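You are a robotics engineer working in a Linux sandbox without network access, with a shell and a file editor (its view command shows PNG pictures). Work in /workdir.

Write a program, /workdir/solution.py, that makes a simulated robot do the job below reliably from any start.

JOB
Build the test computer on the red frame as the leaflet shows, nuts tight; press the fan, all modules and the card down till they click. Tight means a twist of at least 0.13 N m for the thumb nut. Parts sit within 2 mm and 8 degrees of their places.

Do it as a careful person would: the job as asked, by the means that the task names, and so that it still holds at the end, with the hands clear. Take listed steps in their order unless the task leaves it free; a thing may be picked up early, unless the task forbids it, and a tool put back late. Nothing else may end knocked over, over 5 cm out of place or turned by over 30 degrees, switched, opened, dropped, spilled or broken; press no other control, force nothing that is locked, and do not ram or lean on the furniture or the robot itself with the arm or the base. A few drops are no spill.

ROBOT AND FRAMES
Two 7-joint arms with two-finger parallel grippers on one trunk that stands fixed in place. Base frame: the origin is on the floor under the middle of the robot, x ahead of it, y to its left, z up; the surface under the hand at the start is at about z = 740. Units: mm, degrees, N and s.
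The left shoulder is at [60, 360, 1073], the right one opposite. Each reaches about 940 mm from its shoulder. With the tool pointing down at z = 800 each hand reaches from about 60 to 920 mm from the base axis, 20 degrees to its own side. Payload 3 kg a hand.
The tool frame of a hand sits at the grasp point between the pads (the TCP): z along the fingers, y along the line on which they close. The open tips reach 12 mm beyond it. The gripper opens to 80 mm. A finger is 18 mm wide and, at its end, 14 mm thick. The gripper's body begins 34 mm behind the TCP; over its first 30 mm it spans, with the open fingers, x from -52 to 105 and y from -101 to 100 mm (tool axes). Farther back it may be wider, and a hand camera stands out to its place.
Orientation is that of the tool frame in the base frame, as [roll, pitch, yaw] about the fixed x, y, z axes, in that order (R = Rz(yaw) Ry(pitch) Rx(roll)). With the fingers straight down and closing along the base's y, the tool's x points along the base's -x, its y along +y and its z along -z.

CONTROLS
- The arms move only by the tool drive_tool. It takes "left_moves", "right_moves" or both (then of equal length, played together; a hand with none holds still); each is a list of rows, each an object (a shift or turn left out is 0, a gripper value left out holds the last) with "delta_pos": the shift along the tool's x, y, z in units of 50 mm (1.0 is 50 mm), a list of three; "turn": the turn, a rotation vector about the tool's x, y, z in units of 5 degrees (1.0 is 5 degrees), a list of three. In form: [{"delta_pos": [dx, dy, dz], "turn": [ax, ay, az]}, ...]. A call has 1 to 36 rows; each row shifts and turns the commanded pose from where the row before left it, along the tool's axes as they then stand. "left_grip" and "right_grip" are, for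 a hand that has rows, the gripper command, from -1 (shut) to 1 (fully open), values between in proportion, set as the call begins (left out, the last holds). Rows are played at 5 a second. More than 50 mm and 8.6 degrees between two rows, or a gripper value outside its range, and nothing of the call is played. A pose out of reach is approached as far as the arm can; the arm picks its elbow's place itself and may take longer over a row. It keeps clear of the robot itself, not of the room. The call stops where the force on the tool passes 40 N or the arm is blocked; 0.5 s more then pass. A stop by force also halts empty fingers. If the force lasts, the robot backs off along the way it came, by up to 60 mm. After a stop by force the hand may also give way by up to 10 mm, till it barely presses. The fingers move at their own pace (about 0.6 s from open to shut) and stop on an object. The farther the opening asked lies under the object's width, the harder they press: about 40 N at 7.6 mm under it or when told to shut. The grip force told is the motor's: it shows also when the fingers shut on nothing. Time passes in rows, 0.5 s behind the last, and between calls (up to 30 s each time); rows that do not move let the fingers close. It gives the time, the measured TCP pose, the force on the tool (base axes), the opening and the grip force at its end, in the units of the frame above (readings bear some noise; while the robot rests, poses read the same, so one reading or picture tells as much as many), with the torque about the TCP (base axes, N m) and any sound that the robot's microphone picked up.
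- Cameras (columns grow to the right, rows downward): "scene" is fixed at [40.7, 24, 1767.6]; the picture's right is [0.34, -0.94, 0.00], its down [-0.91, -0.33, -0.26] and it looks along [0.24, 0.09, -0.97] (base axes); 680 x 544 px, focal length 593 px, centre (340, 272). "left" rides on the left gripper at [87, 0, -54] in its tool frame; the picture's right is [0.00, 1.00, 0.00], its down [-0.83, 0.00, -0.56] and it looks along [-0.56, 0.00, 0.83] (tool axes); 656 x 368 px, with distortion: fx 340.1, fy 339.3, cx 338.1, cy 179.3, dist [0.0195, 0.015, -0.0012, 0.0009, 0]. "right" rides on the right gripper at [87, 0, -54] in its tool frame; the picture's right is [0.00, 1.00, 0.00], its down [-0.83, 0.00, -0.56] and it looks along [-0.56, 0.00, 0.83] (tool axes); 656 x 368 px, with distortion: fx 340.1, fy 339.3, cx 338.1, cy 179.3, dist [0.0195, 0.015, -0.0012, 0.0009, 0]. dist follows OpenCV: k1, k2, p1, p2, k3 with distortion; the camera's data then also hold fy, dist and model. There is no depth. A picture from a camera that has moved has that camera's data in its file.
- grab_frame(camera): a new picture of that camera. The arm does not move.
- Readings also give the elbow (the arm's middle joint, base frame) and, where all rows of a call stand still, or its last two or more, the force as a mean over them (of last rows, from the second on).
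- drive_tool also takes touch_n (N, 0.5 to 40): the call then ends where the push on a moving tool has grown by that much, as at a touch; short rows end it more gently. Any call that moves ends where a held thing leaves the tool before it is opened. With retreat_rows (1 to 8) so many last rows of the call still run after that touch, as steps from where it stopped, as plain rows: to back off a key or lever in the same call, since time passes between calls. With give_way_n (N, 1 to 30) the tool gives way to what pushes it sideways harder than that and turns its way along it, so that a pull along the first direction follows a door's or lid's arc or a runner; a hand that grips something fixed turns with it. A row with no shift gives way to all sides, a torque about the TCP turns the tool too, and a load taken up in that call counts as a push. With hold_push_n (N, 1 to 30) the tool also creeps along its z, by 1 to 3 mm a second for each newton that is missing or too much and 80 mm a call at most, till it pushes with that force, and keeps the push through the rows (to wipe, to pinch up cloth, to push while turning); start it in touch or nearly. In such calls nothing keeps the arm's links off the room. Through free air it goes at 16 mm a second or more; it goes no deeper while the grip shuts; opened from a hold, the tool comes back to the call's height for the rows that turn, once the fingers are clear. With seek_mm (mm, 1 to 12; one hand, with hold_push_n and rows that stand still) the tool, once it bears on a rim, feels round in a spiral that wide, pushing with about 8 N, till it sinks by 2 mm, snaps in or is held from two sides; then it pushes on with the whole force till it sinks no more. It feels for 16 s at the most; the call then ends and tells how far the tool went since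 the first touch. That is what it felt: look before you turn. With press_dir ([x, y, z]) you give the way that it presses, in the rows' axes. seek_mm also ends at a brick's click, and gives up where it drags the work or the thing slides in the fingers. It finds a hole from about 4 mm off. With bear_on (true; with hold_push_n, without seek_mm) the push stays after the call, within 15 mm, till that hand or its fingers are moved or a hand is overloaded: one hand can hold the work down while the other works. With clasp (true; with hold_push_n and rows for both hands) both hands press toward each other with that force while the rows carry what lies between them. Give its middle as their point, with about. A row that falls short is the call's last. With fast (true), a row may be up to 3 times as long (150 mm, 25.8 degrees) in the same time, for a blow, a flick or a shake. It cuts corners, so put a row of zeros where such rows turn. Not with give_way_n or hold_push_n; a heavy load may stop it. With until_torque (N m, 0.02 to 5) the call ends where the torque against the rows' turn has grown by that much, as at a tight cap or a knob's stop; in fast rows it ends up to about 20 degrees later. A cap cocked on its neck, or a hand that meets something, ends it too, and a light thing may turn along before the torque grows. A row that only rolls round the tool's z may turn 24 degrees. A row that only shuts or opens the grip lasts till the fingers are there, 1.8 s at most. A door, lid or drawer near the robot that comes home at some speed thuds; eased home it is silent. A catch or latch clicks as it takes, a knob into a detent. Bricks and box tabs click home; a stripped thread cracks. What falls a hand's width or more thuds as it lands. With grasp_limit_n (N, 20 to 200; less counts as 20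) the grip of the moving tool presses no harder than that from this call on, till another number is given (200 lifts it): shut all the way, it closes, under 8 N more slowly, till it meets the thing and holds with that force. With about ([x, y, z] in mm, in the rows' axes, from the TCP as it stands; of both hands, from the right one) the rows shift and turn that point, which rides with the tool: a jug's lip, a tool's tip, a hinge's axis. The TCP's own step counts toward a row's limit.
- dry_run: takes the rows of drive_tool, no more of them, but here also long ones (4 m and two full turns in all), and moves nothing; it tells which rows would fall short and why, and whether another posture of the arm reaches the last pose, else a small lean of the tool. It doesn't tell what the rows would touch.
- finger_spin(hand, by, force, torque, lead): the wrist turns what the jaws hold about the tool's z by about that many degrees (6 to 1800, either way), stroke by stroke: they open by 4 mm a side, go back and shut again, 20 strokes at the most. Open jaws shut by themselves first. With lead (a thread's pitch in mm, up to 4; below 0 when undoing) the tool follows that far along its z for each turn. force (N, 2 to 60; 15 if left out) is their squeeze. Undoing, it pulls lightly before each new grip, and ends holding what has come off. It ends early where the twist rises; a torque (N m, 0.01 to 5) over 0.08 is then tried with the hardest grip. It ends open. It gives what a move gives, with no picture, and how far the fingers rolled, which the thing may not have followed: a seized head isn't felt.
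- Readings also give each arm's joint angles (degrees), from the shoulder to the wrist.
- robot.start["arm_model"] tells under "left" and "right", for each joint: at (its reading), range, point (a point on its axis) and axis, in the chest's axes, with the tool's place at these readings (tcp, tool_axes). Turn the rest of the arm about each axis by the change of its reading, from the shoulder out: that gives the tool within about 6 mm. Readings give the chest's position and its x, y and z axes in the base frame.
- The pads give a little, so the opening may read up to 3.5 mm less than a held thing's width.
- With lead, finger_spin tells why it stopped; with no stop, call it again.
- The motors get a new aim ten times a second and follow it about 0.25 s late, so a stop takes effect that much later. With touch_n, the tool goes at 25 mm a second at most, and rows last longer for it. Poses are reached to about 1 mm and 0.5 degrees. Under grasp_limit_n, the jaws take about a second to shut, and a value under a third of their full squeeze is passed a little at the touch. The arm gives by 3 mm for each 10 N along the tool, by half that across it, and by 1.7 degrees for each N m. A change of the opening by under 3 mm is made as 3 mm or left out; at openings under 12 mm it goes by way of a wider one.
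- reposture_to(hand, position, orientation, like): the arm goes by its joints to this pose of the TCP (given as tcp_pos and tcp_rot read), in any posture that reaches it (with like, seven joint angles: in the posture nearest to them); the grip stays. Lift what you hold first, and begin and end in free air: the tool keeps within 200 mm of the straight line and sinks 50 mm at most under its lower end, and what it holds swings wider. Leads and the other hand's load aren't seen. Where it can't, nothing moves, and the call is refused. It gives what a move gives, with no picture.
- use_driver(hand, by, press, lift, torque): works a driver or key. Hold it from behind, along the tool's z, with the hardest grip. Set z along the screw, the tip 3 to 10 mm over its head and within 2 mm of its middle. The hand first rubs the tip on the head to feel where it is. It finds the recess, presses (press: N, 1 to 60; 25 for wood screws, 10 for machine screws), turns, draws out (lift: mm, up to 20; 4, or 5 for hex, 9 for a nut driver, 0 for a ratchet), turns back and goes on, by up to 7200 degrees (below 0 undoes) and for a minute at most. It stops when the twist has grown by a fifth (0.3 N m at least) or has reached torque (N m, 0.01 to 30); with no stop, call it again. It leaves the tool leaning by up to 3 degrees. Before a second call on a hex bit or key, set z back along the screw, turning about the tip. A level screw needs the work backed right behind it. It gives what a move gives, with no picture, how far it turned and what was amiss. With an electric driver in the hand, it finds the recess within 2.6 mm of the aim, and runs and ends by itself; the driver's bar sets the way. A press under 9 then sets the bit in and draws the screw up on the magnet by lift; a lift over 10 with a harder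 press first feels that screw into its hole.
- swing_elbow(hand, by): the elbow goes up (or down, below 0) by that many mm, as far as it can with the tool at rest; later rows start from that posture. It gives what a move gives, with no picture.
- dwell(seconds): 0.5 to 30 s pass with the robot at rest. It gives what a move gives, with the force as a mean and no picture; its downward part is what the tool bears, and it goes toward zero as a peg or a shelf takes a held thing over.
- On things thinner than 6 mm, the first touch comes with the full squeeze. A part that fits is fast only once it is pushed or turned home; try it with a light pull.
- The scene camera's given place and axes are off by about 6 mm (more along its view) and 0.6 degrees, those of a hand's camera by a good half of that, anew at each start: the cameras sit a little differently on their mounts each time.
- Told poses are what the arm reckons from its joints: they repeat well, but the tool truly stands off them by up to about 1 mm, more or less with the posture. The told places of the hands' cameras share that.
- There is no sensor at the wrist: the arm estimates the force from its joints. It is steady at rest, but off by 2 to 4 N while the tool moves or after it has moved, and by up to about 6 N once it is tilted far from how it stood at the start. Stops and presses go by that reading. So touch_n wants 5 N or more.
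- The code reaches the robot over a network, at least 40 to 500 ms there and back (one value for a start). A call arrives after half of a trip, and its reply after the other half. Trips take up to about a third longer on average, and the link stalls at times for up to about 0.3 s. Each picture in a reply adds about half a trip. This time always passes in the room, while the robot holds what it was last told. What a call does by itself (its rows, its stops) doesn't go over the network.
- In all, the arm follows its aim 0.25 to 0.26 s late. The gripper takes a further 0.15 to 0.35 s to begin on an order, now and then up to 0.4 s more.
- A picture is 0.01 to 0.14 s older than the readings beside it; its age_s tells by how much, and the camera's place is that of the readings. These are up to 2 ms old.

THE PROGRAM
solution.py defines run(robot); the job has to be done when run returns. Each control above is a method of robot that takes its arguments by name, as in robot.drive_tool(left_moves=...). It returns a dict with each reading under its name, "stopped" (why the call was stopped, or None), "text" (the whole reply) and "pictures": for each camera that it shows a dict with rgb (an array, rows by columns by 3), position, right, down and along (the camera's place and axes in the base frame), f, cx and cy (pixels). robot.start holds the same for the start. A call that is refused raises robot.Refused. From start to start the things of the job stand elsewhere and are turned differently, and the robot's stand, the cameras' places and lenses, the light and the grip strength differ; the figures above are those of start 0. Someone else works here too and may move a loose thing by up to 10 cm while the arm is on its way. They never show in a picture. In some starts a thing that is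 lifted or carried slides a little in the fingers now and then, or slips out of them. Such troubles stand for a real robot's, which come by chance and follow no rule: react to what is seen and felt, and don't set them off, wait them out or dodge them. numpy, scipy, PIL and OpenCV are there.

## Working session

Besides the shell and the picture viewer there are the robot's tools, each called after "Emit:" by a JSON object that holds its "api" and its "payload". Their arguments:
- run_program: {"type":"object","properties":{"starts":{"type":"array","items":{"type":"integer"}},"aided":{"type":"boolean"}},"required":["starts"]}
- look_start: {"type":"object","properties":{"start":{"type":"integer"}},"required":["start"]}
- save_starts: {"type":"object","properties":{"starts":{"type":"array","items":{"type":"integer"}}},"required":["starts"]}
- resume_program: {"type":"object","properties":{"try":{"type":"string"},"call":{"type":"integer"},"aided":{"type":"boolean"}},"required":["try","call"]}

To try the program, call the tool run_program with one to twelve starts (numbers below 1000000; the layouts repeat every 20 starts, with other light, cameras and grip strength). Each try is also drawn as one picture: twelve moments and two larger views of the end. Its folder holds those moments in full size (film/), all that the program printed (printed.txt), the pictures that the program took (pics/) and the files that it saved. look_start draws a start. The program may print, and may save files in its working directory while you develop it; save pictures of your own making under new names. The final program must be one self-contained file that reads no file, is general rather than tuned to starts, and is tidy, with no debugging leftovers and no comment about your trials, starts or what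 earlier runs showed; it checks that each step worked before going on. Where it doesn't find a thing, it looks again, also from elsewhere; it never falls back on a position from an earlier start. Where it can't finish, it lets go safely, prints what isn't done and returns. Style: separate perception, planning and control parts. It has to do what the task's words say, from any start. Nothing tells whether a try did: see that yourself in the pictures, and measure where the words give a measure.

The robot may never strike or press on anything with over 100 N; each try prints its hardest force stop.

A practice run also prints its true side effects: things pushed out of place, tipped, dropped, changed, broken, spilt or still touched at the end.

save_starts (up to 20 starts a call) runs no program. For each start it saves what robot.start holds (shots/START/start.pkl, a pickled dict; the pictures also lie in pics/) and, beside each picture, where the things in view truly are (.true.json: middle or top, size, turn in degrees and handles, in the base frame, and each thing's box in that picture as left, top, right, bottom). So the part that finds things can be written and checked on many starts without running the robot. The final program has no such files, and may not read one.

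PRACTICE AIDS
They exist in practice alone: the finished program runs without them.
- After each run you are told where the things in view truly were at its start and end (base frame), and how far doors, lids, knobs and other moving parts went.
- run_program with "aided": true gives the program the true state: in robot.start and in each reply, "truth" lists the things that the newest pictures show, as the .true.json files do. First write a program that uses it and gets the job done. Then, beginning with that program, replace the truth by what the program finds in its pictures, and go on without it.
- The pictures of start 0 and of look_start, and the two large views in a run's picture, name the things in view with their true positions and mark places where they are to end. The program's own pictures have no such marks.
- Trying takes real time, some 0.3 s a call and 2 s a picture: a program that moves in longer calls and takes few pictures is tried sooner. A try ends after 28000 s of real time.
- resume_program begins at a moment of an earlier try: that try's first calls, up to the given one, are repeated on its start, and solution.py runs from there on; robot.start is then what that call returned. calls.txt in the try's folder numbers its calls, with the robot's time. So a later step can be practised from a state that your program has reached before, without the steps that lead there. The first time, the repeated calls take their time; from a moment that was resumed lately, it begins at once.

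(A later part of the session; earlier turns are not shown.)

```bash
cd /workdir; cat src/26_kinds.py src/27_hand.py src/56_grasping.py
```

```text
X, Y, Z = np.eye(3)
SHUT = 0.4  # the opening of fingers with nothing between them is less than this


class Pinch:
    """A way to hold a part: a point between the pads, depth mm ahead of the TCP, and the line across them.

    lean is the most that the fingers may lean from the part's z while it is put in (below 0: not for that).
    leeway is how far along each of the part's axes the pads may lie off the point where they must.
    low: the fingertips go down till they touch what the part lies on.  square: they must stand square to the part.
    """

    def __init__(self, point, across, width, depth, lean=30.0, cost=0.0, leeway=(0, 0, 0), low=False, square=False):
        self.pose = frame_from(across, Y if across[2] else -Z, point)
        self.width, self.depth, self.lean, self.cost, self.leeway = width, depth, lean, cost, leeway
        self.low, self.square = low, square

    def feels_right(self, gap):
        """Whether the fingers' opening suits the pinch, as the pads give a little."""
        return -3.6 < gap - self.width < 1.5 and (gap > SHUT or self.width < 2)


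def all_round(width, depth, leeway, asides=(0,)):
    return [Pinch(aside * turn("z", yaw)[:3, 0], turn("z", yaw)[:3, 1], width, depth, 10 if aside else 25,
                  0.6 * (yaw % 30 > 0) + 1.5 * abs(aside), (0, 0, leeway))
            for yaw in range(0, 180, 15) for aside in asides]


def tipped(axis, period, *angles):
    return [(turn(axis, angle), period) for angle in angles]


def yaws(step):
    return [turn("z", yaw) for yaw in range(0, 360, step)]


def cell_spin(angle):
    return shift(z=10) @ turn("y", angle) @ shift(z=-10)


class Kind:
    """A sort of part: how it shows in a picture, how it can stand or lie, and how it can be held.

    cue and spot: what marks it out from above, and the radius of that mark.
    stances: the turns in which it can rest, each with the yaw after which it looks the same again.
    alike: the turns after which it fits its place as before.  stands: its poses in the mat's holders.
    thin: it stands upright only in a slot.
    """

    def __init__(self, name, shape, cue, spot, stances, pinches, alike=(np.eye(4),), stands=(), thin=False):
        self.name, self.shape, self.cue, self.spot = name, shape, cue, spot
        self.stances, self.pinches, self.alike, self.stands, self.thin = stances, pinches, alike, stands, thin
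        self.round = stances[0][1] == 0
        self.along = np.eye(3)[np.diff(shape.bounds, axis=0)[0, :2].argmax()]  # the longer of its level axes
        self.cloud = shape.surface(max(shape.radius / 12, 2.0))

    def orientations(self):
        step = float(np.clip(np.degrees(6 / self.shape.radius), 9, 30))
        return [turn("z", yaw) @ stance for stance, period in self.stances
                for yaw in np.linspace(0, period, max(int(period / step), 1), endpoint=False)]


SPACERS = Kind("spacer", SPACER, "bright", 6, tipped("y", 0, 0) + tipped("y", 180, 90),
               all_round(12, 8.5, 5, (0, 3, -3)) + [Pinch((0, 0, 0), Z, 12, 8.5, -1, 1, (5, 5, 0))], yaws(30))
NUTS = Kind("thumb nut", NUT, "gold", 10, tipped("y", 0, 0, 180) + tipped("y", 360, 45, 90), all_round(20, 10, 2),
            yaws(30))
BOARDS = Kind("board", BOARD, "blue", 80, tipped("y", 360, 0), [Pinch((-10, 9, 3.5), X, 42.5, 10, 16)])
PROCESSORS = Kind("processor", PROCESSOR, "green", 22, tipped("y", 90, 0),
                  [Pinch((0, 0, 0.9), Y, 38, 10, low=True), Pinch((0, 0, 3.2), Y, 31.4, 10.9, 10, 7),
                   Pinch((0, 0, 0.9), X, 38, 10, -1, low=True),
                   *[Pinch(off * along + 0.9 * Z, across, 38, 10, -1, 3, low=True)
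                     for along, across in ((X, Y), (Y, X)) for off in (14, -14)]],
                  stands=[shift(-282, -135, -3) @ turn("z", 5)])
CELLS = Kind("clock cell", CELL, "bright", 8, tipped("x", 180, 0) + tipped("x", 0, 90),
             [*[Pinch((x, 0, 16.5), Y, 3.2, 8, 46, abs(x) / 4) for x in (0, 4, -4)], Pinch((0, 0, 19), Y, 3.2, 8, 4, 3),
              Pinch((0, 0, 3), X, 20, 9.5, -1, low=True, square=True)],
             [cell_spin(angle) for angle in range(-45, 46, 15)],
             [shift(353, -10, -10) @ turn("z", 90)], thin=True)
SINKS = Kind("heat sink", SINK, "ribbed", 25, tipped("y", 180, 0), [Pinch((0, 0, 21), Y, 50, 8)], yaws(180))
FANS = Kind("fan", FAN, "hub", 8, tipped("y", 90, 0), [Pinch((0, 0, 7.5), across, 50, 7.5, 16) for across in (X, Y)],
            yaws(90))
MEMORIES = Kind("memory module", MEMORY, "green", 25, tipped("x", 180, 0) + tipped("x", 360, 90),
                [*[Pinch((x, 0, 28), Y, 5.6, 10, 8, abs(x) / 12) for x in (0, 24, -24, 42, -42)],
                 *[Pinch((x, 0, 15.7), Z, 31.5, 8.4, -1, low=True) for x in (-48, 48, -24, 24)]],
                stands=[shift(x, 35, -10) @ turn("z", 90) for x in (208, 254)], thin=True)
DRIVES = Kind("drive", DRIVE, "dark", 40, tipped("y", 180, 0, 90),
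              [Pinch((0, 0, 60), X, 7, 4), *[Pinch((0, y, 60), X, 7, 4, 8, 3) for y in (35, -35)],
               *[Pinch((0, y, 35), Z, 70, 9, -1, low=True) for y in (-35, 35, -15, 15)]],
              stands=[shift(310, 40, -10)], thin=True)
POWERS = Kind("power module", POWER, "gold", 20, tipped("x", 180, 0) + tipped("x", 360, 90),
              [Pinch((0, 0, 28), Y, 10.8, 8, 16), Pinch((0, 0, 13), X, 52, 8, -1)],
              stands=[shift(266, -153, -10)], thin=True)
CARDS = Kind("card", CARD, "red", 32, tipped("x", 360, 0, 90, -90),
             [*[Pinch((x, 0, 45), Y, 1.6, 6, 8, cost) for x, cost in ((0, 0), (5, 1.5), (10, 4), (14, 4.5))],
              *[Pinch((-32, y, 45.3), X, 20, 9, -1, 4) for y in (-4.7, 4.7)],
              *[Pinch((-32, y, 40), Z, 16, 9, -1) for y in (-4.7, 4.7)]],
             stands=[shift(253, -87, -10) @ turn("z", yaw) for yaw in (0, 180)], thin=True)

HANDLE = Pinch((130, 0, 14), X, 14.8, 4)  # the frame can be held by the drive's slot

# What is in the kit, large parts first.
KIT = {BOARDS: 1, DRIVES: 1, MEMORIES: 2, CARDS: 1, POWERS: 1, SINKS: 1, FANS: 1, PROCESSORS: 1, CELLS: 1,
       NUTS: 4, SPACERS: 4}


class Part(Body):
    def __init__(self, kind, pose):
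        super().__init__(kind.shape, pose)
        self.kind = kind
        self.score, self.shots = 1.0, []  # how sure it is that the part is there, and the near shots of it

    @property
    def cloud(self):
        return apply(self.pose, self.kind.cloud)

    @property
    def tilt(self):
        return angle_between(self.pose[:3, 2], UP)

    @property
    def upturned(self):
        """The pose; a spacer, which is the same either way up, gets its z upward."""
        return self.pose @ turn("x", 180 * (self.kind is SPACERS and self.pose[2, 2] < 0))

    @property
    def face(self):
        """The normal of the part's broadest side."""
        return self.pose[:3, np.diff(self.shape.bounds, axis=0).argmin()]

    @property
    def slope(self):
        """How far the part is from lying on its broadest side."""
        return abs(wrapped(angle_between(self.face, UP), 180))


class Step:
    """One part of the leaflet: its seat on the frame (base None) or on another part, and how it is made fast.

    mouth is the height over the seat at which the part meets its studs, pins or slot.
    """

    def __init__(self, kind, base, seat, mouth, fastening=None):
        self.kind, self.base, self.seat, self.mouth, self.fastening = kind, base, seat, mouth, fastening


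STEPS = [
    *[Step(SPACERS, None, shift(x, y, 6), 20) for x, y in HOLES],
    Step(BOARDS, None, shift(z=13.6), 8),
    *[Step(NUTS, BOARDS, shift(x, y, 10), 7.8, "screw") for x, y in HOLES],
    Step(PROCESSORS, BOARDS, shift(-10, -6, 2.4), 3.3),
    Step(CELLS, BOARDS, shift(-24, -44), 7.4),
    Step(SINKS, BOARDS, shift(-10, -6, 7.4), 9.1),
    Step(FANS, SINKS, shift(z=24), 7, "click"),
    *[Step(MEMORIES, BOARDS, shift(0, y, 1.2), 6.1, "click") for y in (44, 64)],
    Step(DRIVES, None, shift(130), 16),
    Step(CARDS, BOARDS, shift(-15, -72, 0.7), 7.0, "click"),
    Step(POWERS, BOARDS, shift(52, -42, 1.8), 8.2, "click")]
# The hand, in the tool's axes.
WIDEST = 80.0
TIPS = 12.0  # how far the fingertips reach beyond the TCP


def on_finger(side, gap, pieces):
    return [solid for x, across, *rest in pieces
            for solid in box(x, sorted(side * (gap / 2 + y) for y in across), *rest)]


@functools.lru_cache(64)
def fingers(gap):
    slices = [(9, 14, (3, TIPS)), (9.5, 14.5, (-4, 3)), (10, 18, (-10, -4)), (10.5, 22, (-18, -10)), (10.5, 26, (-34, -18))]
    return Shape(*[on_finger(side, gap, [(x, (0, y), z, "black", False) for x, y, z in slices]) for side in (-1, 1)])


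@functools.lru_cache(64)
def finger_cloud(gap):
    return fingers(gap).surface(3.5)


# The gripper's body, the camera on its bracket, and the wrist.
PALM = Shape(*[box(x, y, z, "white", False) for x, y, z in [
    (17, 101, (-44, -34)), (30, 101, (-100, -44)), ((-52, -30), 20, (-78, -38)), ((30, 80), 14, (-100, -60)),
    ((86, 104), 16, (-85, -44)), ((74, 114), 16, (-85, -58)), (50, 50, (-260, -100)), ((-72, 0), (-78, 0), (-165, -115))]])
PALM_CLOUD = PALM.surface(7.0)

# The sides of the open fingertips that the hand's camera sees.
FINGER_FACES = [Shape(on_finger(side, WIDEST, [
    ((8.98, 9), (1.5, 9.2), (-4, 9.3), "black", True), ((8.98, 9), (9.2, 14.3), (-4, 9.3), "white", True),
    ((8.98, 9), (-2, 1.5), (-7, 9.3), "black", False), ((8.98, 9), (1.5, 9.2), (-7, -4), "black", False),
    ((8.98, 9), (9.2, 14.3), (-7, -4), "white", False)])) for side in (-1, 1)]
# ----------------------------------------------------------------------------
# Planning, third part: how a part gets from where it lies to its seat
# ----------------------------------------------------------------------------

ON_ITS_SIDE = 20  # the cost of each quarter turn by which a part that is set down still has to be righted


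class Grip:
    """A pinch with the tool's pose in the part's axes, which keeps clear of the ground by being lifted."""

    def __init__(self, pinch, pose, cost, lift=0.0):
        self.pinch, self.pose, self.cost, self.lift = pinch, pose, cost, lift
        self.openings = [min(max(pinch.width + spare, 13), WIDEST) for spare in (13, 6)]
        self.release = min(max(pinch.width + 2.5, 12.5), WIDEST)


def grips(part):
    """The grips from above on a part as it lies, the best first."""
    found, twists = [], [turn("y", tilt) @ turn("z", flip) for tilt in np.arange(-180, 180, 7.5) for flip in (0, 180)]
    for pinch, twist in itertools.product(part.kind.pinches, twists):
        tool = backed(part.pose @ pinch.pose @ twist, pinch.depth)
        if tool[2, 2] < -0.67 and abs(tool[2, 1]) < 0.45:
            lean, upward = lean_of(tool), unit(UP - tool[:3, 1] * tool[2, 1])
            askew = min(angle_between(tool[:3, 2], sense * axis) for axis in part.pose[:3, :3].T for sense in (1, -1))
            leeway = max(lean / 9, askew / 6.5 * part.kind.thin, np.linalg.norm(part.pose[2, :3] * pinch.leeway))
            for lift in np.arange(0, 1.6 + leeway + pinch.low, 1.5) if askew < 4 or not pinch.square else ():
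                pose = inverse(part.pose) @ shift(*lift * upward) @ tool
                found.append(Grip(pinch, pose, pinch.cost + 0.4 * lift + (lean / 25) ** 2 + 4 * tool[2, 1] ** 2, lift))
    return sorted(found, key=lambda grip: grip.cost)


def righting(kind, grip):
    """The cost and the tool's pitch for setting a part down as upright as it can be left.

    A round part may be let go while it still leans, as it then tips over by itself.
    """
    best, hand = (np.inf, None), np.r_[finger_cloud(round(grip.openings[1])), PALM_CLOUD + (0, 0, 3)]
    for pitch in np.arange(-45, 48, 3.75):
        tool = turn("y", pitch) @ DOWN
        part = Part(kind, tool @ inverse(grip.pose))
        part.pose = part.upturned
        quarters = round(part.tilt / 90) * kind.round
        lean = part.slope if kind.thin else abs(part.tilt - 90 * quarters)
        cost = ON_ITS_SIDE * quarters + 12 * kind.thin + (lean / 8) ** 2
        if cost < best[0] and lean < (21 if kind.round else 8):
            if apply(tool, hand)[:, 2].min() > part.cloud[:, 2].min() + 0.5:
                best = cost, pitch
    return best


def ways_down(part):
    """The grips with which a part can be set down, each with the cost and the tool's pitch for that."""
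    options = [(*righting(part.kind, grip), grip) for grip in grips(part)
               if abs((part.pose @ grip.pose)[2, 1]) < 0.15 or not part.kind.round or abs(part.tilt - 90) > 70]
    return sorted((option for option in options if option[0] < np.inf), key=lambda option: option[0] + option[2].cost)


class Plan:
    """Who takes a part with which grip and opening, and where it is to go.

    It goes to its seat, or else to a pose on the mat (rest), or else to a pose in the air (meeting), where the
    other hand goes on by a second plan.
    """

    def __init__(self, cost, arm=None, grip=None, opening=None, rest=None, meeting=None, second=None):
        self.cost, self.arm, self.grip, self.opening = cost, arm, grip, opening
        self.rest, self.meeting, self.second = rest, meeting, second


class Planner:
    def __init__(self, navigator):
        self.scene, self.arms, self.strain = navigator.scene, navigator.arms, navigator.strain
        self.failed = []  # arms and tool poses with which a part could not be taken

    @staticmethod
    def crowding(tool, gap, obstacles, least=0.3):
        """From 0 for a hand with room to infinity for one that would touch something."""
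        free = hand_room(tool, gap, obstacles)
        return np.inf if free < least else 0.8 * max(2 - free, 0) + 0.1 * max(6 - free, 0)

    def taking(self, arm, part, grip, obstacles=None):
        """The cost of taking a part, and the opening to come with."""
        tool, obstacles = part.pose @ grip.pose, obstacles or self.scene.obstacles(part)
        closing = hand_room(tool, grip.pinch.width, obstacles)
        if closing < 0.2:
            return np.inf, None
        cost = grip.cost + 2 * max(1.5 - closing, 0) + self.strain(arm, tool) + 0.7 * arm.parked
        for other, pose in self.failed:
            step = difference(tool, pose)
            cost += (np.linalg.norm(step[:3]) < 20) * (3 * (other is arm) + 2 * (np.linalg.norm(step[3:]) < 20))
        if cost < np.inf:
            cost += 0.5 * self.strain(arm, backed(tool, HOVER))
        if cost < np.inf and hand_room(tool, grip.openings[1], [part]) > 0.3:
            crowding, opening = min((self.crowding(tool, opening, obstacles) + extra, opening)
                                    for opening, extra in zip(grip.openings, (0, 0.8)))
            if crowding < np.inf and all(hand_room(backed(tool, back), opening, obstacles) > 1 for back in (25, HOVER)):
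                return cost + crowding, opening
        return np.inf, None

    def seating(self, arm, grip, step, start=None, part=None, slack=0):
        """The cost of putting a part in its seat, and the turn in which it goes there."""
        seat, options = self.scene.seat(step), []
        for alike in step.kind.alike:
            tool = seat @ alike @ grip.pose
            lean = angle_between(tool[:3, 2], -seat[:3, 2])
            if lean <= grip.pinch.lean + slack * (grip.pinch.lean > 0):
                twist = 0 if start is None else np.linalg.norm(difference(tool, start)[3:]) / 200
                spin = angle_between(alike[:3, 2], UP)  # only the cell can be, and it is best kept as it stood
                options.append(((lean / (30 if step.kind is CELLS else 12)) ** 2 + twist + spin / 2, alike, tool))
        best = np.inf, None
        for cost, alike, tool in sorted(options, key=lambda option: option[0]):
            if cost < best[0]:
                cost += self.strain(arm, tool)
            if cost < best[0] - 0.2:
                cost += self.crowding(tool, grip.pinch.width - 1, self.scene.obstacles(part), -0.5)
            if cost < best[0] - 0.2 and self.strain(arm, raised(tool, HOVER)) < np.inf:
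                best = cost, alike
        turning = self.strain(arm, seat @ shift(z=15) @ turn("z", 90) @ DOWN) if step.fastening == "screw" else 0
        return best[0] + turning, best[1]

    def plan(self, part, step):
        """The best way to get a part into its seat, or a step nearer to it."""
        if part.kind is CELLS and part.slope < 45:
            return self.lift_cell(part, step)
        best = self.direct(part, step)
        if best.cost > 12 and part.kind.thin:
            best = min(best, self.hand_over(part, step), key=lambda plan: plan.cost)
        if best.cost > (25 if part.kind.thin else 12):
            best = min(best, self.set_down(part, step, self.arms), key=lambda plan: plan.cost)
        return best

    def lift_cell(self, part, step):
        """A lying cell is the same all round, so it is given the spin in which it is best handed over."""
        options, start = [], part.pose
        for angle in range(0, 360, 20):
            part.pose = start @ cell_spin(angle)
            options.append((self.hand_over(part, step, min([plan.cost for plan, _ in options], default=np.inf)), part.pose))
        plan, part.pose = min(options, key=lambda option: option[0].cost)
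        return plan

    def direct(self, part, step):
        best = Plan(np.inf)
        usable = [grip for grip in grips(part)
                  if min(lean_of(alike @ grip.pose) for alike in part.kind.alike) <= grip.pinch.lean]
        for tried, grip in enumerate(usable):
            if grip.cost + 0.02 * tried >= best.cost - 0.3:
                break
            for arm in self.arms:
                cost, opening = self.taking(arm, part, grip)
                if cost < best.cost - 0.2:
                    cost += self.seating(arm, grip, step, part.pose @ grip.pose, part)[0]
                    best = min(best, Plan(cost, arm, grip, opening), key=lambda plan: plan.cost)
        return best

    def regrip(self, arm, part):
        """How to take hold of a part in its seat, to turn it."""
        best, obstacles = Plan(np.inf), self.scene.obstacles(part)
        for grip in grips(part):
            if grip.pinch.cost == 0 and lean_of(grip.pose) <= min(grip.pinch.lean, 8):
                tool, opening = part.pose @ grip.pose, grip.openings[1]
                if hand_room(tool, opening, obstacles) < 0.3:
                    opening = grip.pinch.width + 2.5
                cost = grip.cost + self.strain(arm, tool) + np.linalg.norm(difference(tool, arm.pose)[3:]) / 100
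                cost += self.crowding(tool, opening, obstacles, -1.5)
                best = min(best, Plan(cost, arm, grip, opening), key=lambda plan: plan.cost)
        return best

    def pressing(self, arm, part):
        """The best pose for shut fingertips that lie across the top of a part in its seat."""
        obstacles, top = self.scene.obstacles(part), part.pose @ shift(z=part.shape.bounds[1, 2] + TIPS)
        return min((top @ turn("z", yaw) @ DOWN for yaw in (90, -90, 60, -60, 120, -120)),
                   key=lambda tool: self.strain(arm, tool) + self.crowding(tool, 0, obstacles, -1)
                   + np.linalg.norm(difference(tool, arm.pose)[3:]) / 200)

    def free_places(self, part):
        """Places on the mat with room for a part, the best first."""
        points = apply(self.scene.mat.pose, [(x, y, -10) for x in range(-300, 361, 15) for y in range(-170, 101, 15)])
        obstacles = self.scene.obstacles(part, self.scene.mat)
        size = part.shape.radius if part.kind.round else np.median(np.diff(part.shape.bounds, axis=0)) / 2
        free = np.min([body.distance(points + (0, 0, z)) for body in obstacles for z in (8, 30)], 0) - size
        edge = np.min([points[:, :2] - points[:, :2].min(0), points[:, :2].max(0) - points[:, :2]], (0, 2))
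        reach = np.array([np.linalg.norm((points - arm.kinematics.shoulder)[:, :2], axis=1) for arm in self.arms])
        usable = (free > 14) & (edge + 8 > size) & ((reach > 340) & (reach < 680)).any(0)
        order = np.argsort(np.linalg.norm(points - part.middle, axis=1) / 15 - np.minimum(free, 50))
        places = []
        for point in points[order][usable[order]]:
            if len(places) < 8 and all(np.linalg.norm(point - other) > 50 for other in places):
                places.append(point)
        return places

    def resting(self, arm, part, grip, pitch, places, sequel=lambda rest: 0):
        """The cost of setting a part down, with that of what is to follow, and its pose as it is let go."""
        best, obstacles = (np.inf, None), self.scene.obstacles(part)
        for rank, point in enumerate(places):
            for yaw in yaws(30):
                rest = Part(part.kind, yaw @ turn("y", pitch) @ DOWN @ inverse(grip.pose))
                rest.pose = shift(*point - (*rest.middle[:2], rest.cloud[:, 2].min())) @ rest.pose
                tool = rest.pose @ grip.pose
                cost = 0.3 * rank + self.strain(arm, tool)
                if cost < best[0] - 0.3 and room(rest.cloud, self.scene.obstacles(part, self.scene.mat)) < 6:
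                    continue
                if cost < best[0] - 0.3:
                    cost += self.crowding(tool, grip.openings[1], obstacles) + self.strain(arm, raised(tool, HOVER))
                if cost < best[0] - 0.3:
                    best = min(best, (cost + sequel(rest), rest.pose), key=lambda entry: entry[0])
            if best[0] < 0.3 * rank + 3:
                break
        return best

    def way_back(self, arm):
        """A pose in which the held part can be let go."""
        kind, grip = arm.held.kind, arm.grip
        for pose in [self.scene.free_stand(kind), arm.home] if edge_on(arm.held) else [arm.home]:
            tool = pose @ grip.pose
            if self.strain(arm, tool) + self.crowding(tool, grip.openings[1], self.scene.obstacles(), -1) < np.inf:
                return pose
        part = Part(kind, arm.home)
        return self.resting(arm, part, grip, righting(part.kind, grip)[1] or 0, self.free_places(part))[1]

    def onward(self, part, step, stance):
        """Arms and grips that bring a part on from the way it rests, each with the cost of what follows."""
        if part.kind.thin:
            return [(giver, grip, second.cost) for giver, taker in itertools.permutations(self.arms)
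                    for second in self.seconds(taker, part, step) if lean_of(second.grip.pose) < 1
                    for grip in grips(stance)[:90] if self.closeness(grip, second.grip) < 4]
        if stance.tilt > 45:
            return [(arm, grip, max(cost % ON_ITS_SIDE + grip.cost - 8, 0)) for cost, _, grip in ways_down(stance)
                    for arm in self.arms if cost < ON_ITS_SIDE * round(stance.tilt / 90)]
        tops = [grip for grip in grips(stance) if grip.pinch.lean > 0][:12]
        seatings = [min(self.seating(arm, grip, step, part=part)[0] for grip in tops[:2]) for arm in self.arms]
        return [(arm, grip, cost) for grip in tops for arm, cost in zip(self.arms, seatings)]

    def sequel(self, part, step):
        """A function that tells how hard it is to go on with a part once it has been set down in some pose."""
        ways = {}

        def cost_after(rest):
            later = Part(part.kind, rest.pose)
            later.pose = settled(later, self.scene)
            stance = tuple(np.round(later.pose[2, :3]))
            if stance not in ways:
                ways[stance] = self.onward(part, step, later)
            for arm, grip, more in ways[stance]:
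                cost = more + self.taking(arm, later, grip, self.scene.obstacles(part))[0] - grip.cost
                if cost < 8:
                    return cost / 2
            return np.inf

        return cost_after

    def drawing_out(self, part):
        """A way to put a caught part on the mat, which leaves the frame's handle to the hand on that side."""
        handle = (self.scene.frame.pose @ HANDLE.pose)[:3, 3]
        arm = max(self.arms, key=lambda arm: (part.middle - handle) @ arm.kinematics.shoulder)
        self.failed = []
        return self.set_down(part, next(step for step in STEPS if step.kind is part.kind), [arm])

    def set_down(self, part, step, arms):
        """A way to put a part on the mat, where it is more upright or easier to reach."""
        best, places, sequel = Plan(np.inf), self.free_places(part), self.sequel(part, step)
        for cost, pitch, grip in ways_down(part) if places else ():
            if 6 + cost + grip.cost >= best.cost - 4:
                break
            for arm in arms:
                taking, opening = self.taking(arm, part, grip)
                if 6 + cost + taking < best.cost - 2:
                    more, rest = self.resting(arm, part, grip, pitch, places, sequel)
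                    best = min(best, Plan(6 + cost + taking + more, arm, grip, opening, rest), key=lambda plan: plan.cost)
        return best

    def seconds(self, taker, part, step):
        """Plans for an arm to take a part by its top from the other hand and to seat it, the best first."""
        plans = [Plan(grip.cost + self.seating(taker, grip, step, part=part)[0], taker, grip, grip.openings[0])
                 for grip in grips(Part(part.kind, np.eye(4)))
                 if lean_of(grip.pose) <= grip.pinch.lean and grip.cost < grip.pinch.cost + 0.4]
        return sorted((plan for plan in plans if plan.cost < np.inf), key=lambda plan: plan.cost)

    def hand_over(self, part, step, limit=np.inf):
        """A way for one hand to lift a thin part and for the other to take it by its top, if it costs less than limit."""
        best = Plan(limit)
        for giver, taker in itertools.permutations(self.arms):
            seconds = None
            for grip in grips(part):
                if 8 + grip.cost >= best.cost - 1:
                    break
                taking, opening = self.taking(giver, part, grip)
                if 8 + taking >= best.cost - 1:
                    continue
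                seconds = self.seconds(taker, part, step) if seconds is None else seconds
                for second in seconds:
                    cost = 8 + taking + second.cost
                    if cost < best.cost - 0.5:
                        cost += self.closeness(grip, second.grip)
                    if cost < best.cost - 0.5:
                        more, meeting = self.meeting(giver, grip, taker, second.grip)
                        if cost + more < best.cost:
                            best = Plan(cost + more, giver, grip, opening, meeting=meeting, second=second)
        return best if best.arm else Plan(np.inf)

    @staticmethod
    def closeness(first, second):
        """From 0 for two hands on one part that keep well apart to infinity, also as one comes and the other goes."""
        least = 6
        for coming, going, gap in ((0, 0, first.pinch.width), (20, 0, first.pinch.width), (HOVER, 0, first.pinch.width),
                                   (0, 20, first.openings[1]), (0, HOVER, first.openings[1])):
            least = min(least, hand_room(backed(second.pose, coming), second.openings[0],
                                         hand_bodies(backed(first.pose, going), gap)))
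            if least < 1.5:
                return np.inf
        return 6 - least

    def meeting(self, giver, first, taker, second):
        """The cost of the best pose in the air for a part that both hands hold, each leaning in from its own side."""
        a, b = first.pose[:3, 2], second.pose[:3, 2]
        across = unit(taker.kinematics.shoulder - giver.kinematics.shoulder)
        middle = (giver.kinematics.shoulder + taker.kinematics.shoulder) / 2
        upright = frame_from(across, -UP, (0, 0, 0)) @ inverse(frame_from(a - b, a + b, first.pose[:3, 3]))
        best = np.inf, None
        for ahead, yaw, roll, pitch in itertools.product((400, 330), (0, -25, 25), (0, -18, 18), (0, -25, 25)):
            pose = shift(middle[0] + ahead, middle[1], CARRYING_HEIGHT + 50) @ turn([roll, pitch, yaw]) @ upright
            cost = (abs(yaw) + abs(roll) + abs(pitch)) / 60
            for (arm, grip), back in itertools.product(((giver, first), (taker, second)), (0, 2 * HOVER)):
                if cost < best[0]:
                    cost += 0.5 * self.strain(arm, backed(pose @ grip.pose, back))
            if cost < best[0] and min(hand_room(pose @ grip.pose, 20, self.scene.obstacles()) for grip in (first, second)) > 7:
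                best = cost, pose
        return best
```

```bash
cd /workdir; cat src/80_job.py src/70_handling.py src/65_survey.py
```

```text
# ----------------------------------------------------------------------------
# The job
# ----------------------------------------------------------------------------

class Builder:
    def __init__(self, robot):
        readings = dict(robot.start)
        self.arms = [Arm(robot, side, readings) for side in ("right", "left")]
        self.scene = Scene()
        navigator = Navigator(self.scene, self.arms)
        self.pilot, self.planner = Pilot(navigator), Planner(navigator)
        self.surveyor, self.handler = Surveyor(self.pilot), Handler(self.pilot, self.planner)
        self.fitter = Fitter(self.handler, self.surveyor)

    def build(self):
        steps = list(STEPS)
        try:
            self.surveyor.survey()
            while steps:
                self.do(steps[0])
                steps.pop(0)
        except Trouble as trouble:
            print(f"Stopped: {trouble}. Not put in: {', '.join(step.kind.name for step in steps)}.")
        self.finish()

    def do(self, step):
        """Goes on with a step, whatever happens on the way, till its part is in or the tries are used up."""
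        self.planner.failed, cause = [], None
        for attempt in range(14):
            try:
                self.recover(cause)
                cause = None
                if self.advance(step, attempt):
                    return
            except Trouble as trouble:
                cause = trouble
        raise cause or Trouble(f"the {step.kind.name} could not be brought to its seat")

    def advance(self, step, attempt):
        """Takes the next actions toward a step, and tells whether they finished it."""
        if self.fitter.placed is None:
            arm = next((arm for arm in self.arms if arm.held), None) or self.fetch(step, attempt)
            if arm is None:
                return False
            if arm.held.kind is not step.kind or not self.fitter.put(arm, step):
                if not self.handler.examine(arm):
                    self.handler.put_back(arm)
                    self.surveyor.find_computer()
                return False
        self.fitter.secure(step)
        return True

    def fetch(self, step, attempt):
        """Takes a part for a step, and returns the arm that holds it ready, or None if it had to be set down first.

        A part that the other hand could only take far off its middle is stood in its holder, to be taken anew.
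        """
        part, plan = self.choose(step, attempt)
        if step.kind is BOARDS and plan.rest is None:
            self.fitter.preview(plan.arm, plan.grip, step)
        if not self.handler.take(part, plan):
            return None
        if plan.rest is not None:
            self.handler.set_down(plan.arm, plan.rest)
            return None
        if plan.meeting is not None:
            self.handler.hand_over(plan.arm, plan.meeting, plan.second)
            if plan.second.grip.pinch.cost <= 3:
                return plan.second.arm
            self.handler.put_back(plan.second.arm)
            return None
        return plan.arm

    def choose(self, step, attempt):
        """The part to take next, and the plan for it; a caught one goes first, before it works its way farther in."""
        for part in self.scene.caught:
            plan = self.planner.drawing_out(part) if attempt < 3 or part.kind is step.kind else Plan(np.inf)
            if plan.arm:
                return part, plan
        part, plan = self.best_option(step)
        if plan is None or part.score < SURE:
            self.surveyor.search(step.kind, 30 * (attempt % 4))
            part, plan = self.best_option(step)
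        if plan is None:
            raise Trouble(f"no {step.kind.name} is in sight and within reach")
        return part, plan

    def best_option(self, step):
        seat, best = self.scene.seat(step)[:3, 3], (np.inf, None, None)
        parts = [part for part in self.scene.loose if part.kind is step.kind]
        for part in sorted(parts, key=lambda part: (-self.scene.in_the_way(part), part.tilt > 20,
                                                    np.linalg.norm(part.middle - seat))):
            plan = self.planner.plan(part, step)
            cost = plan.cost + 20 * (part.score < SURE) - 50 * self.scene.in_the_way(part)
            best = min(best, (cost, part, plan), key=lambda entry: entry[0])
            if best[0] < 4:
                break
        return best[1:]

    def recover(self, trouble):
        """Looks again at what a trouble has put in doubt."""
        for arm in self.arms:
            if trouble and arm.held:
                self.handler.watch(arm)
        if isinstance(trouble, Astray):
            self.surveyor.find_computer()
        if isinstance(trouble, Lost):
            self.surveyor.retrace(trouble)

    def finish(self):
        """Puts back what is still held, and takes the hands away."""
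        for arm in self.arms:
            try:
                if self.fitter.placed is not None and arm is self.fitter.arm:
                    self.fitter.release(arm)
                elif arm.held:
                    self.handler.put_back(arm)
                self.pilot.park(arm)
            except Trouble as trouble:
                print(f"The {arm.side} hand is not clear: {trouble}.")


def run(robot):
    Builder(robot).build()
# ----------------------------------------------------------------------------
# Control, third part: taking a part, setting it down and handing it over
# ----------------------------------------------------------------------------

class Handler:
    def __init__(self, pilot, planner):
        self.pilot, self.planner, self.scene = pilot, planner, planner.scene

    def take(self, part, plan):
        """Picks a part up, unless a near look shows that the plan no longer suits it; tells whether it did."""
        arm, grip, expected = plan.arm, plan.grip, part.pose
        cost = self.planner.taking(arm, part, grip)[0]
        try:
            self.pilot.go(arm, backed(part.pose @ grip.pose, HOVER), plan.opening)
            self.confirm(part, arm.look(), True)
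            if (np.linalg.norm(difference(part.pose, expected)) > 10
                    or self.planner.taking(arm, part, grip)[0] > cost + 2):
                return False
            self.approach(arm, part, backed(part.pose @ grip.pose, 14))
            self.confirm(part, arm.look(), False)
            self.close_on(arm, part, grip)
            if part in self.scene.caught:
                self.draw_out(arm, plan.opening)
        except Trouble as trouble:
            self.planner.failed.append((arm, expected @ grip.pose))
            if isinstance(trouble, Lost):
                self.scene.loose.remove(part)
                self.scene.missed.append(trouble.part)
            raise
        self.scene.loose.remove(part)
        arm.move(raised(arm.pose, 22), stride=5, touch_n=25)
        return True

    def other(self, arm):
        return next(other for other in self.planner.arms if other is not arm)

    def draw_out(self, arm, opening):
        """Frees the held part from the board's edge by a long, steady pull, while the other hand holds the frame."""
        other, start, board = self.other(arm), arm.pose, self.scene.landmark.pose
        ways = np.r_[board[:3, :2].T, -board[:3, :2].T]
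        way, free = ways[np.argmax(ways @ (apply(start, arm.held.middle) - board[:3, 3]))], False
        hold = min((backed(self.scene.frame.pose @ HANDLE.pose @ flip, HANDLE.depth) for flip in yaws(180)),
                   key=lambda tool: self.planner.strain(other, tool))
        with contextlib.suppress(Trouble):
            self.pilot.travel(other, raised(hold, HOVER), 2 * HANDLE.width)
            other.move(hold, touch_n=10)
            other.set_gap(0)
            free = HANDLE.feels_right(other.gap) and arm.haul(way, (18, 26), 28)
        if free:
            arm.home = settled(Part(arm.held.kind, arm.pose @ arm.held.pose), self.scene)
            self.scene.dragged.discard(arm.held.kind)
        else:
            if arm.held:
                arm.move(start, stride=3)
            arm.let_go(opening)
            arm.move(raised(arm.pose, HOVER))
        other.set_gap(2 * HANDLE.width)
        self.pilot.park(other)
        if not free:
            raise Trouble("a part stays caught in the board")

    def confirm(self, part, shot, anew):
        before = Part(part.kind, part.pose)
        if not relocate(part, shot, self.scene, anew):
            raise Lost("is not where it was seen", before)
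        part.score = max(part.score, SURE + 0.01)

    @staticmethod
    def approach(arm, part, tool):
        """Comes nearer to a part, feeling for anything in the way."""
        try:
            arm.move(tool, touch_n=10)
        except Trouble as trouble:
            if arm.short:
                raise
            arm.move(backed(arm.pose, 25))
            raise Lost("could not be come near", part) from trouble

    def close_on(self, arm, part, grip):
        """Comes the last bit, feeling for anything in the way, and shuts the fingers on a part."""
        goal, opening = part.pose @ grip.pose, arm.gap
        if np.linalg.norm(difference(backed(goal, 14), arm.pose)) > 1.5:
            self.approach(arm, part, backed(goal, 12))
        if arm.glide(goal, stride=3, touch_n=8):
            arm.settle(goal, 0.5)
            if grip.pinch.low and grip.lift:
                arm.glide(raised(goal, -grip.lift), stride=1, touch_n=6)
        elif np.linalg.norm(difference(goal, arm.pose)[:3]) < 2.5:
            arm.glide(backed(arm.pose, 0.7))
        else:
            arm.move(backed(arm.pose, 25))
            raise Lost("has something in its way", part)
        part.shots = []
        arm.set_gap(0)
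        if arm.gap > grip.pinch.width + 1.5:  # the fingertips may have caught the holder
            arm.set_gap(opening)
            arm.glide(raised(arm.pose, 2))
            arm.set_gap(0)
        if not grip.pinch.feels_right(arm.gap):
            arm.set_gap(opening)
            arm.move(backed(arm.pose, 25))
            raise Lost("was missed by the fingers", part)
        arm.held, arm.pinch = Part(part.kind, pinched(inverse(arm.pose) @ part.pose, grip.pinch)), grip.pinch
        arm.home, arm.idle = part.pose, arm.reading("force")
        arm.firm, arm.examined, arm.clicked = True, False, False

    @staticmethod
    def watch(arm):
        """A shot that shows the held part, whose pose in the hand is corrected by it."""
        shot, before = arm.look(), arm.held.cloud
        view = shot.seen_from(shot.tool)
        seen = refit_held(arm.held, view)
        if arm.gap < SHUT and not (seen and arm.pinch.feels_right(0)):
            arm.lose()
        arm.firm &= seen or arm.pinch.feels_right(arm.gap)
        if edge_on(arm.held) and arm.held.kind is not CELLS:
            arm.firm &= np.abs(arm.held.cloud - before).max() < 2 and (arm.examined or ends_show(arm.held, view))
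        shot.riders.append(Body(arm.held.shape, shot.tool @ arm.held.pose))
        return shot

    def examine(self, arm):
        """The other hand's camera looks at a part that is held edge on; tells whether that has cleared up a doubt."""
        if not edge_on(arm.held):
            return False
        other, before, firm = self.other(arm), arm.held.cloud, arm.firm
        self.pilot.go(arm, placed(DOWN, (430, -50 * arm.inward, CARRYING_HEIGHT + 100)))
        self.pilot.travel(other, aimed(other, apply(arm.pose, arm.held.middle), 260, -34, 90 * other.inward))
        shot = other.look()
        shot.riders += hand_bodies(arm.pose, arm.gap)
        view = shot.seen_from(arm.pose)
        seek_held(arm.held, view, 0)
        seen = seen_in(view, arm.held, []) > SEEN - 0.05
        self.watch(arm)
        arm.firm, arm.examined = seen, np.abs(arm.held.cloud - before).max() < 2
        return seen and not (firm and arm.examined)

    def set_down(self, arm, rest):
        """Lets the held part go where it touches the mat in this pose."""
        self.pilot.go(arm, raised(rest @ arm.grip.pose, 25))
        self.watch(arm)
        if arm.glide(raised(rest @ arm.grip.pose, 8), stride=4, touch_n=8):
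            arm.touch_down(10, 6)
        arm.relieve()
        part = Part(arm.held.kind, arm.pose @ arm.held.pose)
        arm.let_go(arm.grip.openings[1])
        part.pose = settled(part, self.scene)
        self.scene.loose.append(part)
        arm.move(raised(arm.pose, 25), stride=10)

    def put_back(self, arm):
        """Sets the held part down where it came from, or else wherever it can be as it is held."""
        rest = self.planner.way_back(arm)
        if rest is None:
            raise Trouble(f"there is no place to set the {arm.held.kind.name} down")
        self.planner.failed.append((arm, arm.home @ arm.grip.pose))
        self.set_down(arm, rest)

    def hand_over(self, giver, meeting, second):
        """The other hand takes the held part in the air."""
        taker, grip = second.arm, second.grip
        self.pilot.go(giver, meeting @ giver.grip.pose)
        self.watch(giver)
        part, shots = Part(giver.held.kind, giver.pose @ giver.held.pose), []
        self.pilot.travel(taker, backed(part.pose @ grip.pose, 2 * HOVER), second.opening)
        for back, leeway in ((HOVER, 4), (14, 1.5)):
            taker.move(backed(part.pose @ grip.pose, back), touch_n=12)
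            shots.append(taker.look())
            if fit(part, shots, np.full(6, leeway), hand_bodies(giver.pose, giver.gap), (12, 5, 3, 2)) < SEEN - 0.1:
                taker.move(backed(taker.pose, 2 * HOVER - back))
                raise Trouble(f"the {part.kind.name} is not seen in the other hand")
        self.close_on(taker, part, grip)
        taker.home = self.scene.free_stand(part.kind)
        giver.let_go(giver.grip.openings[1])
        giver.move(backed(giver.pose, 20), stride=8)
        giver.move(backed(giver.pose, 2 * HOVER - 20))
        self.pilot.park(giver)
# ----------------------------------------------------------------------------
# Control, second part: looking round
# ----------------------------------------------------------------------------

class Surveyor:
    def __init__(self, pilot):
        self.pilot, self.navigator = pilot, pilot.navigator
        self.scene, self.arms = self.navigator.scene, self.navigator.arms

    @property
    def held(self):
        return [arm.held for arm in self.arms if arm.held]

    def views(self, arm, *views):
        """Shots of targets, each given with a distance and perhaps a pitch and a yaw, as far as the arm can take them."""
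        shots = []
        for view in views:
            tool = self.navigator.viewpoint(arm, *view)
            if tool is not None:
                self.pilot.go(arm, tool, None if arm.held or arm.gap > WIDEST - 1 else WIDEST)
                shots.append(arm.look())
                if arm.held:
                    shots[-1].riders.append(Body(arm.held.shape, shots[-1].tool @ arm.held.pose))
        return shots

    def nearest_arm(self, point):
        return min(self.arms, key=lambda arm: np.linalg.norm(point - arm.kinematics.shoulder)
                   + 120 * arm.parked + 200 * bool(arm.held))

    def seek(self, finder, targets):
        """What a finder makes out from high up over one of the targets, and the shot of it."""
        for target in targets:
            for shot in self.views(self.nearest_arm(target), (target, 460)):
                found = finder(shot)
                if found is not None:
                    return found, shot
        raise Trouble("the red frame was not found")

    def mat_views(self, side, yaw=0):
        """Views that cover the left (-1) or the right (1) half of the mat and the table round it."""
        return [(apply(self.scene.mat.pose, (28 + side * x, y, -10)), 330, 34, yaw)
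                for x, y in ((0, -30 - 80 * side), (270, -115), (270, 45))]

    def survey(self):
        """Finds the frame, calibrates both hand cameras on it, and finds the parts."""
        targets = np.array([(x, y, 740.0) for x in (520, 400, 640) for y in (30, -150, 250)])
        frame, high = self.seek(find_frame, targets)
        self.scene.lay_out(frame)
        shots = []
        for arm in sorted(self.arms, key=lambda arm: arm.parked):
            own = [high] if high.lens is arm.lens else []
            own += self.views(arm, (apply(frame.pose, (28, 0, 0)), 240, 10, 80 * arm.inward), *self.mat_views(arm.inward))
            balance_colours(arm.lens, own, self.scene.mat)
            if min(calibrate(arm.lens, own, frame)) < SEEN:
                raise Trouble(f"the {arm.side} camera could not be calibrated")
            shots += own
        self.scene.lay_out(frame)
        self.scene.leaflet.shape = leaflet_room(TopView(shots, self.scene).leaflet_feet())
        self.take_stock(shots)

    def take_stock(self, shots, wanted=None):
        if shots:
            take_stock(shots, self.scene, self.held, wanted)

    def look_round(self, point, distance):
        """Shots of a point from two sides."""
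        arm = self.nearest_arm(point)
        return self.views(arm, (point, distance), (point, distance, 20, 80 * arm.inward))

    def weakest(self, kind):
        """The loose part of a kind that is least sure to be there."""
        return min((part for part in self.scene.loose if part.kind is kind), key=lambda part: part.score, default=None)

    def sure_of(self, kind):
        weakest = self.weakest(kind)
        return self.scene.missing(kind, self.held) <= 0 and (weakest is None or weakest.score > SURE)

    def retrace(self, lost):
        """Seeks a lost part where it may have come to rest, and looks from near by at what only seems to be it."""
        self.scene.stray, kind = lost.part, lost.part.kind
        for point in lost.points:
            shots, checked = self.look_round(np.r_[point[:2], FRAME_TOP], 270), []
            self.take_stock(shots, kind)
            while len(checked) < 3 and self.scene.missing(kind, self.held) <= 0:
                part = self.weakest(kind)
                if part is None or part.score > SURE + 0.08:
                    return
                if any(np.linalg.norm(part.middle - place) < 25 for place in checked):
                    part.score += 0.1
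                    break
                checked.append(part.middle)
                shots += self.look_round(part.middle, 120 + kind.shape.radius)
                self.take_stock(shots, kind)
            if self.sure_of(kind):
                return
        if self.scene.missing(kind, self.held) > 0:
            self.search(kind, 0)

    def search(self, kind, yaw):
        """Looks over the whole table till there is no doubt about the parts of a kind."""
        shots = []
        for arm in sorted(self.arms, key=lambda arm: arm.parked):
            shots += self.views(arm, *self.mat_views(arm.inward, arm.inward * yaw))
            self.take_stock(shots, kind)
            if self.sure_of(kind):
                return

    def find_computer(self):
        """Finds the frame again when it is not where it was."""
        before = self.scene.landmark
        finder = find_frame if before is self.scene.frame else lambda shot: find_board(shot, before)
        found, _ = self.seek(finder, [apply(before.pose, (x, y, 0)) for x, y in ((20, 0), (-60, -50), (100, -50))])
        self.scene.move_computer(found.pose @ inverse(before.pose), None)
```

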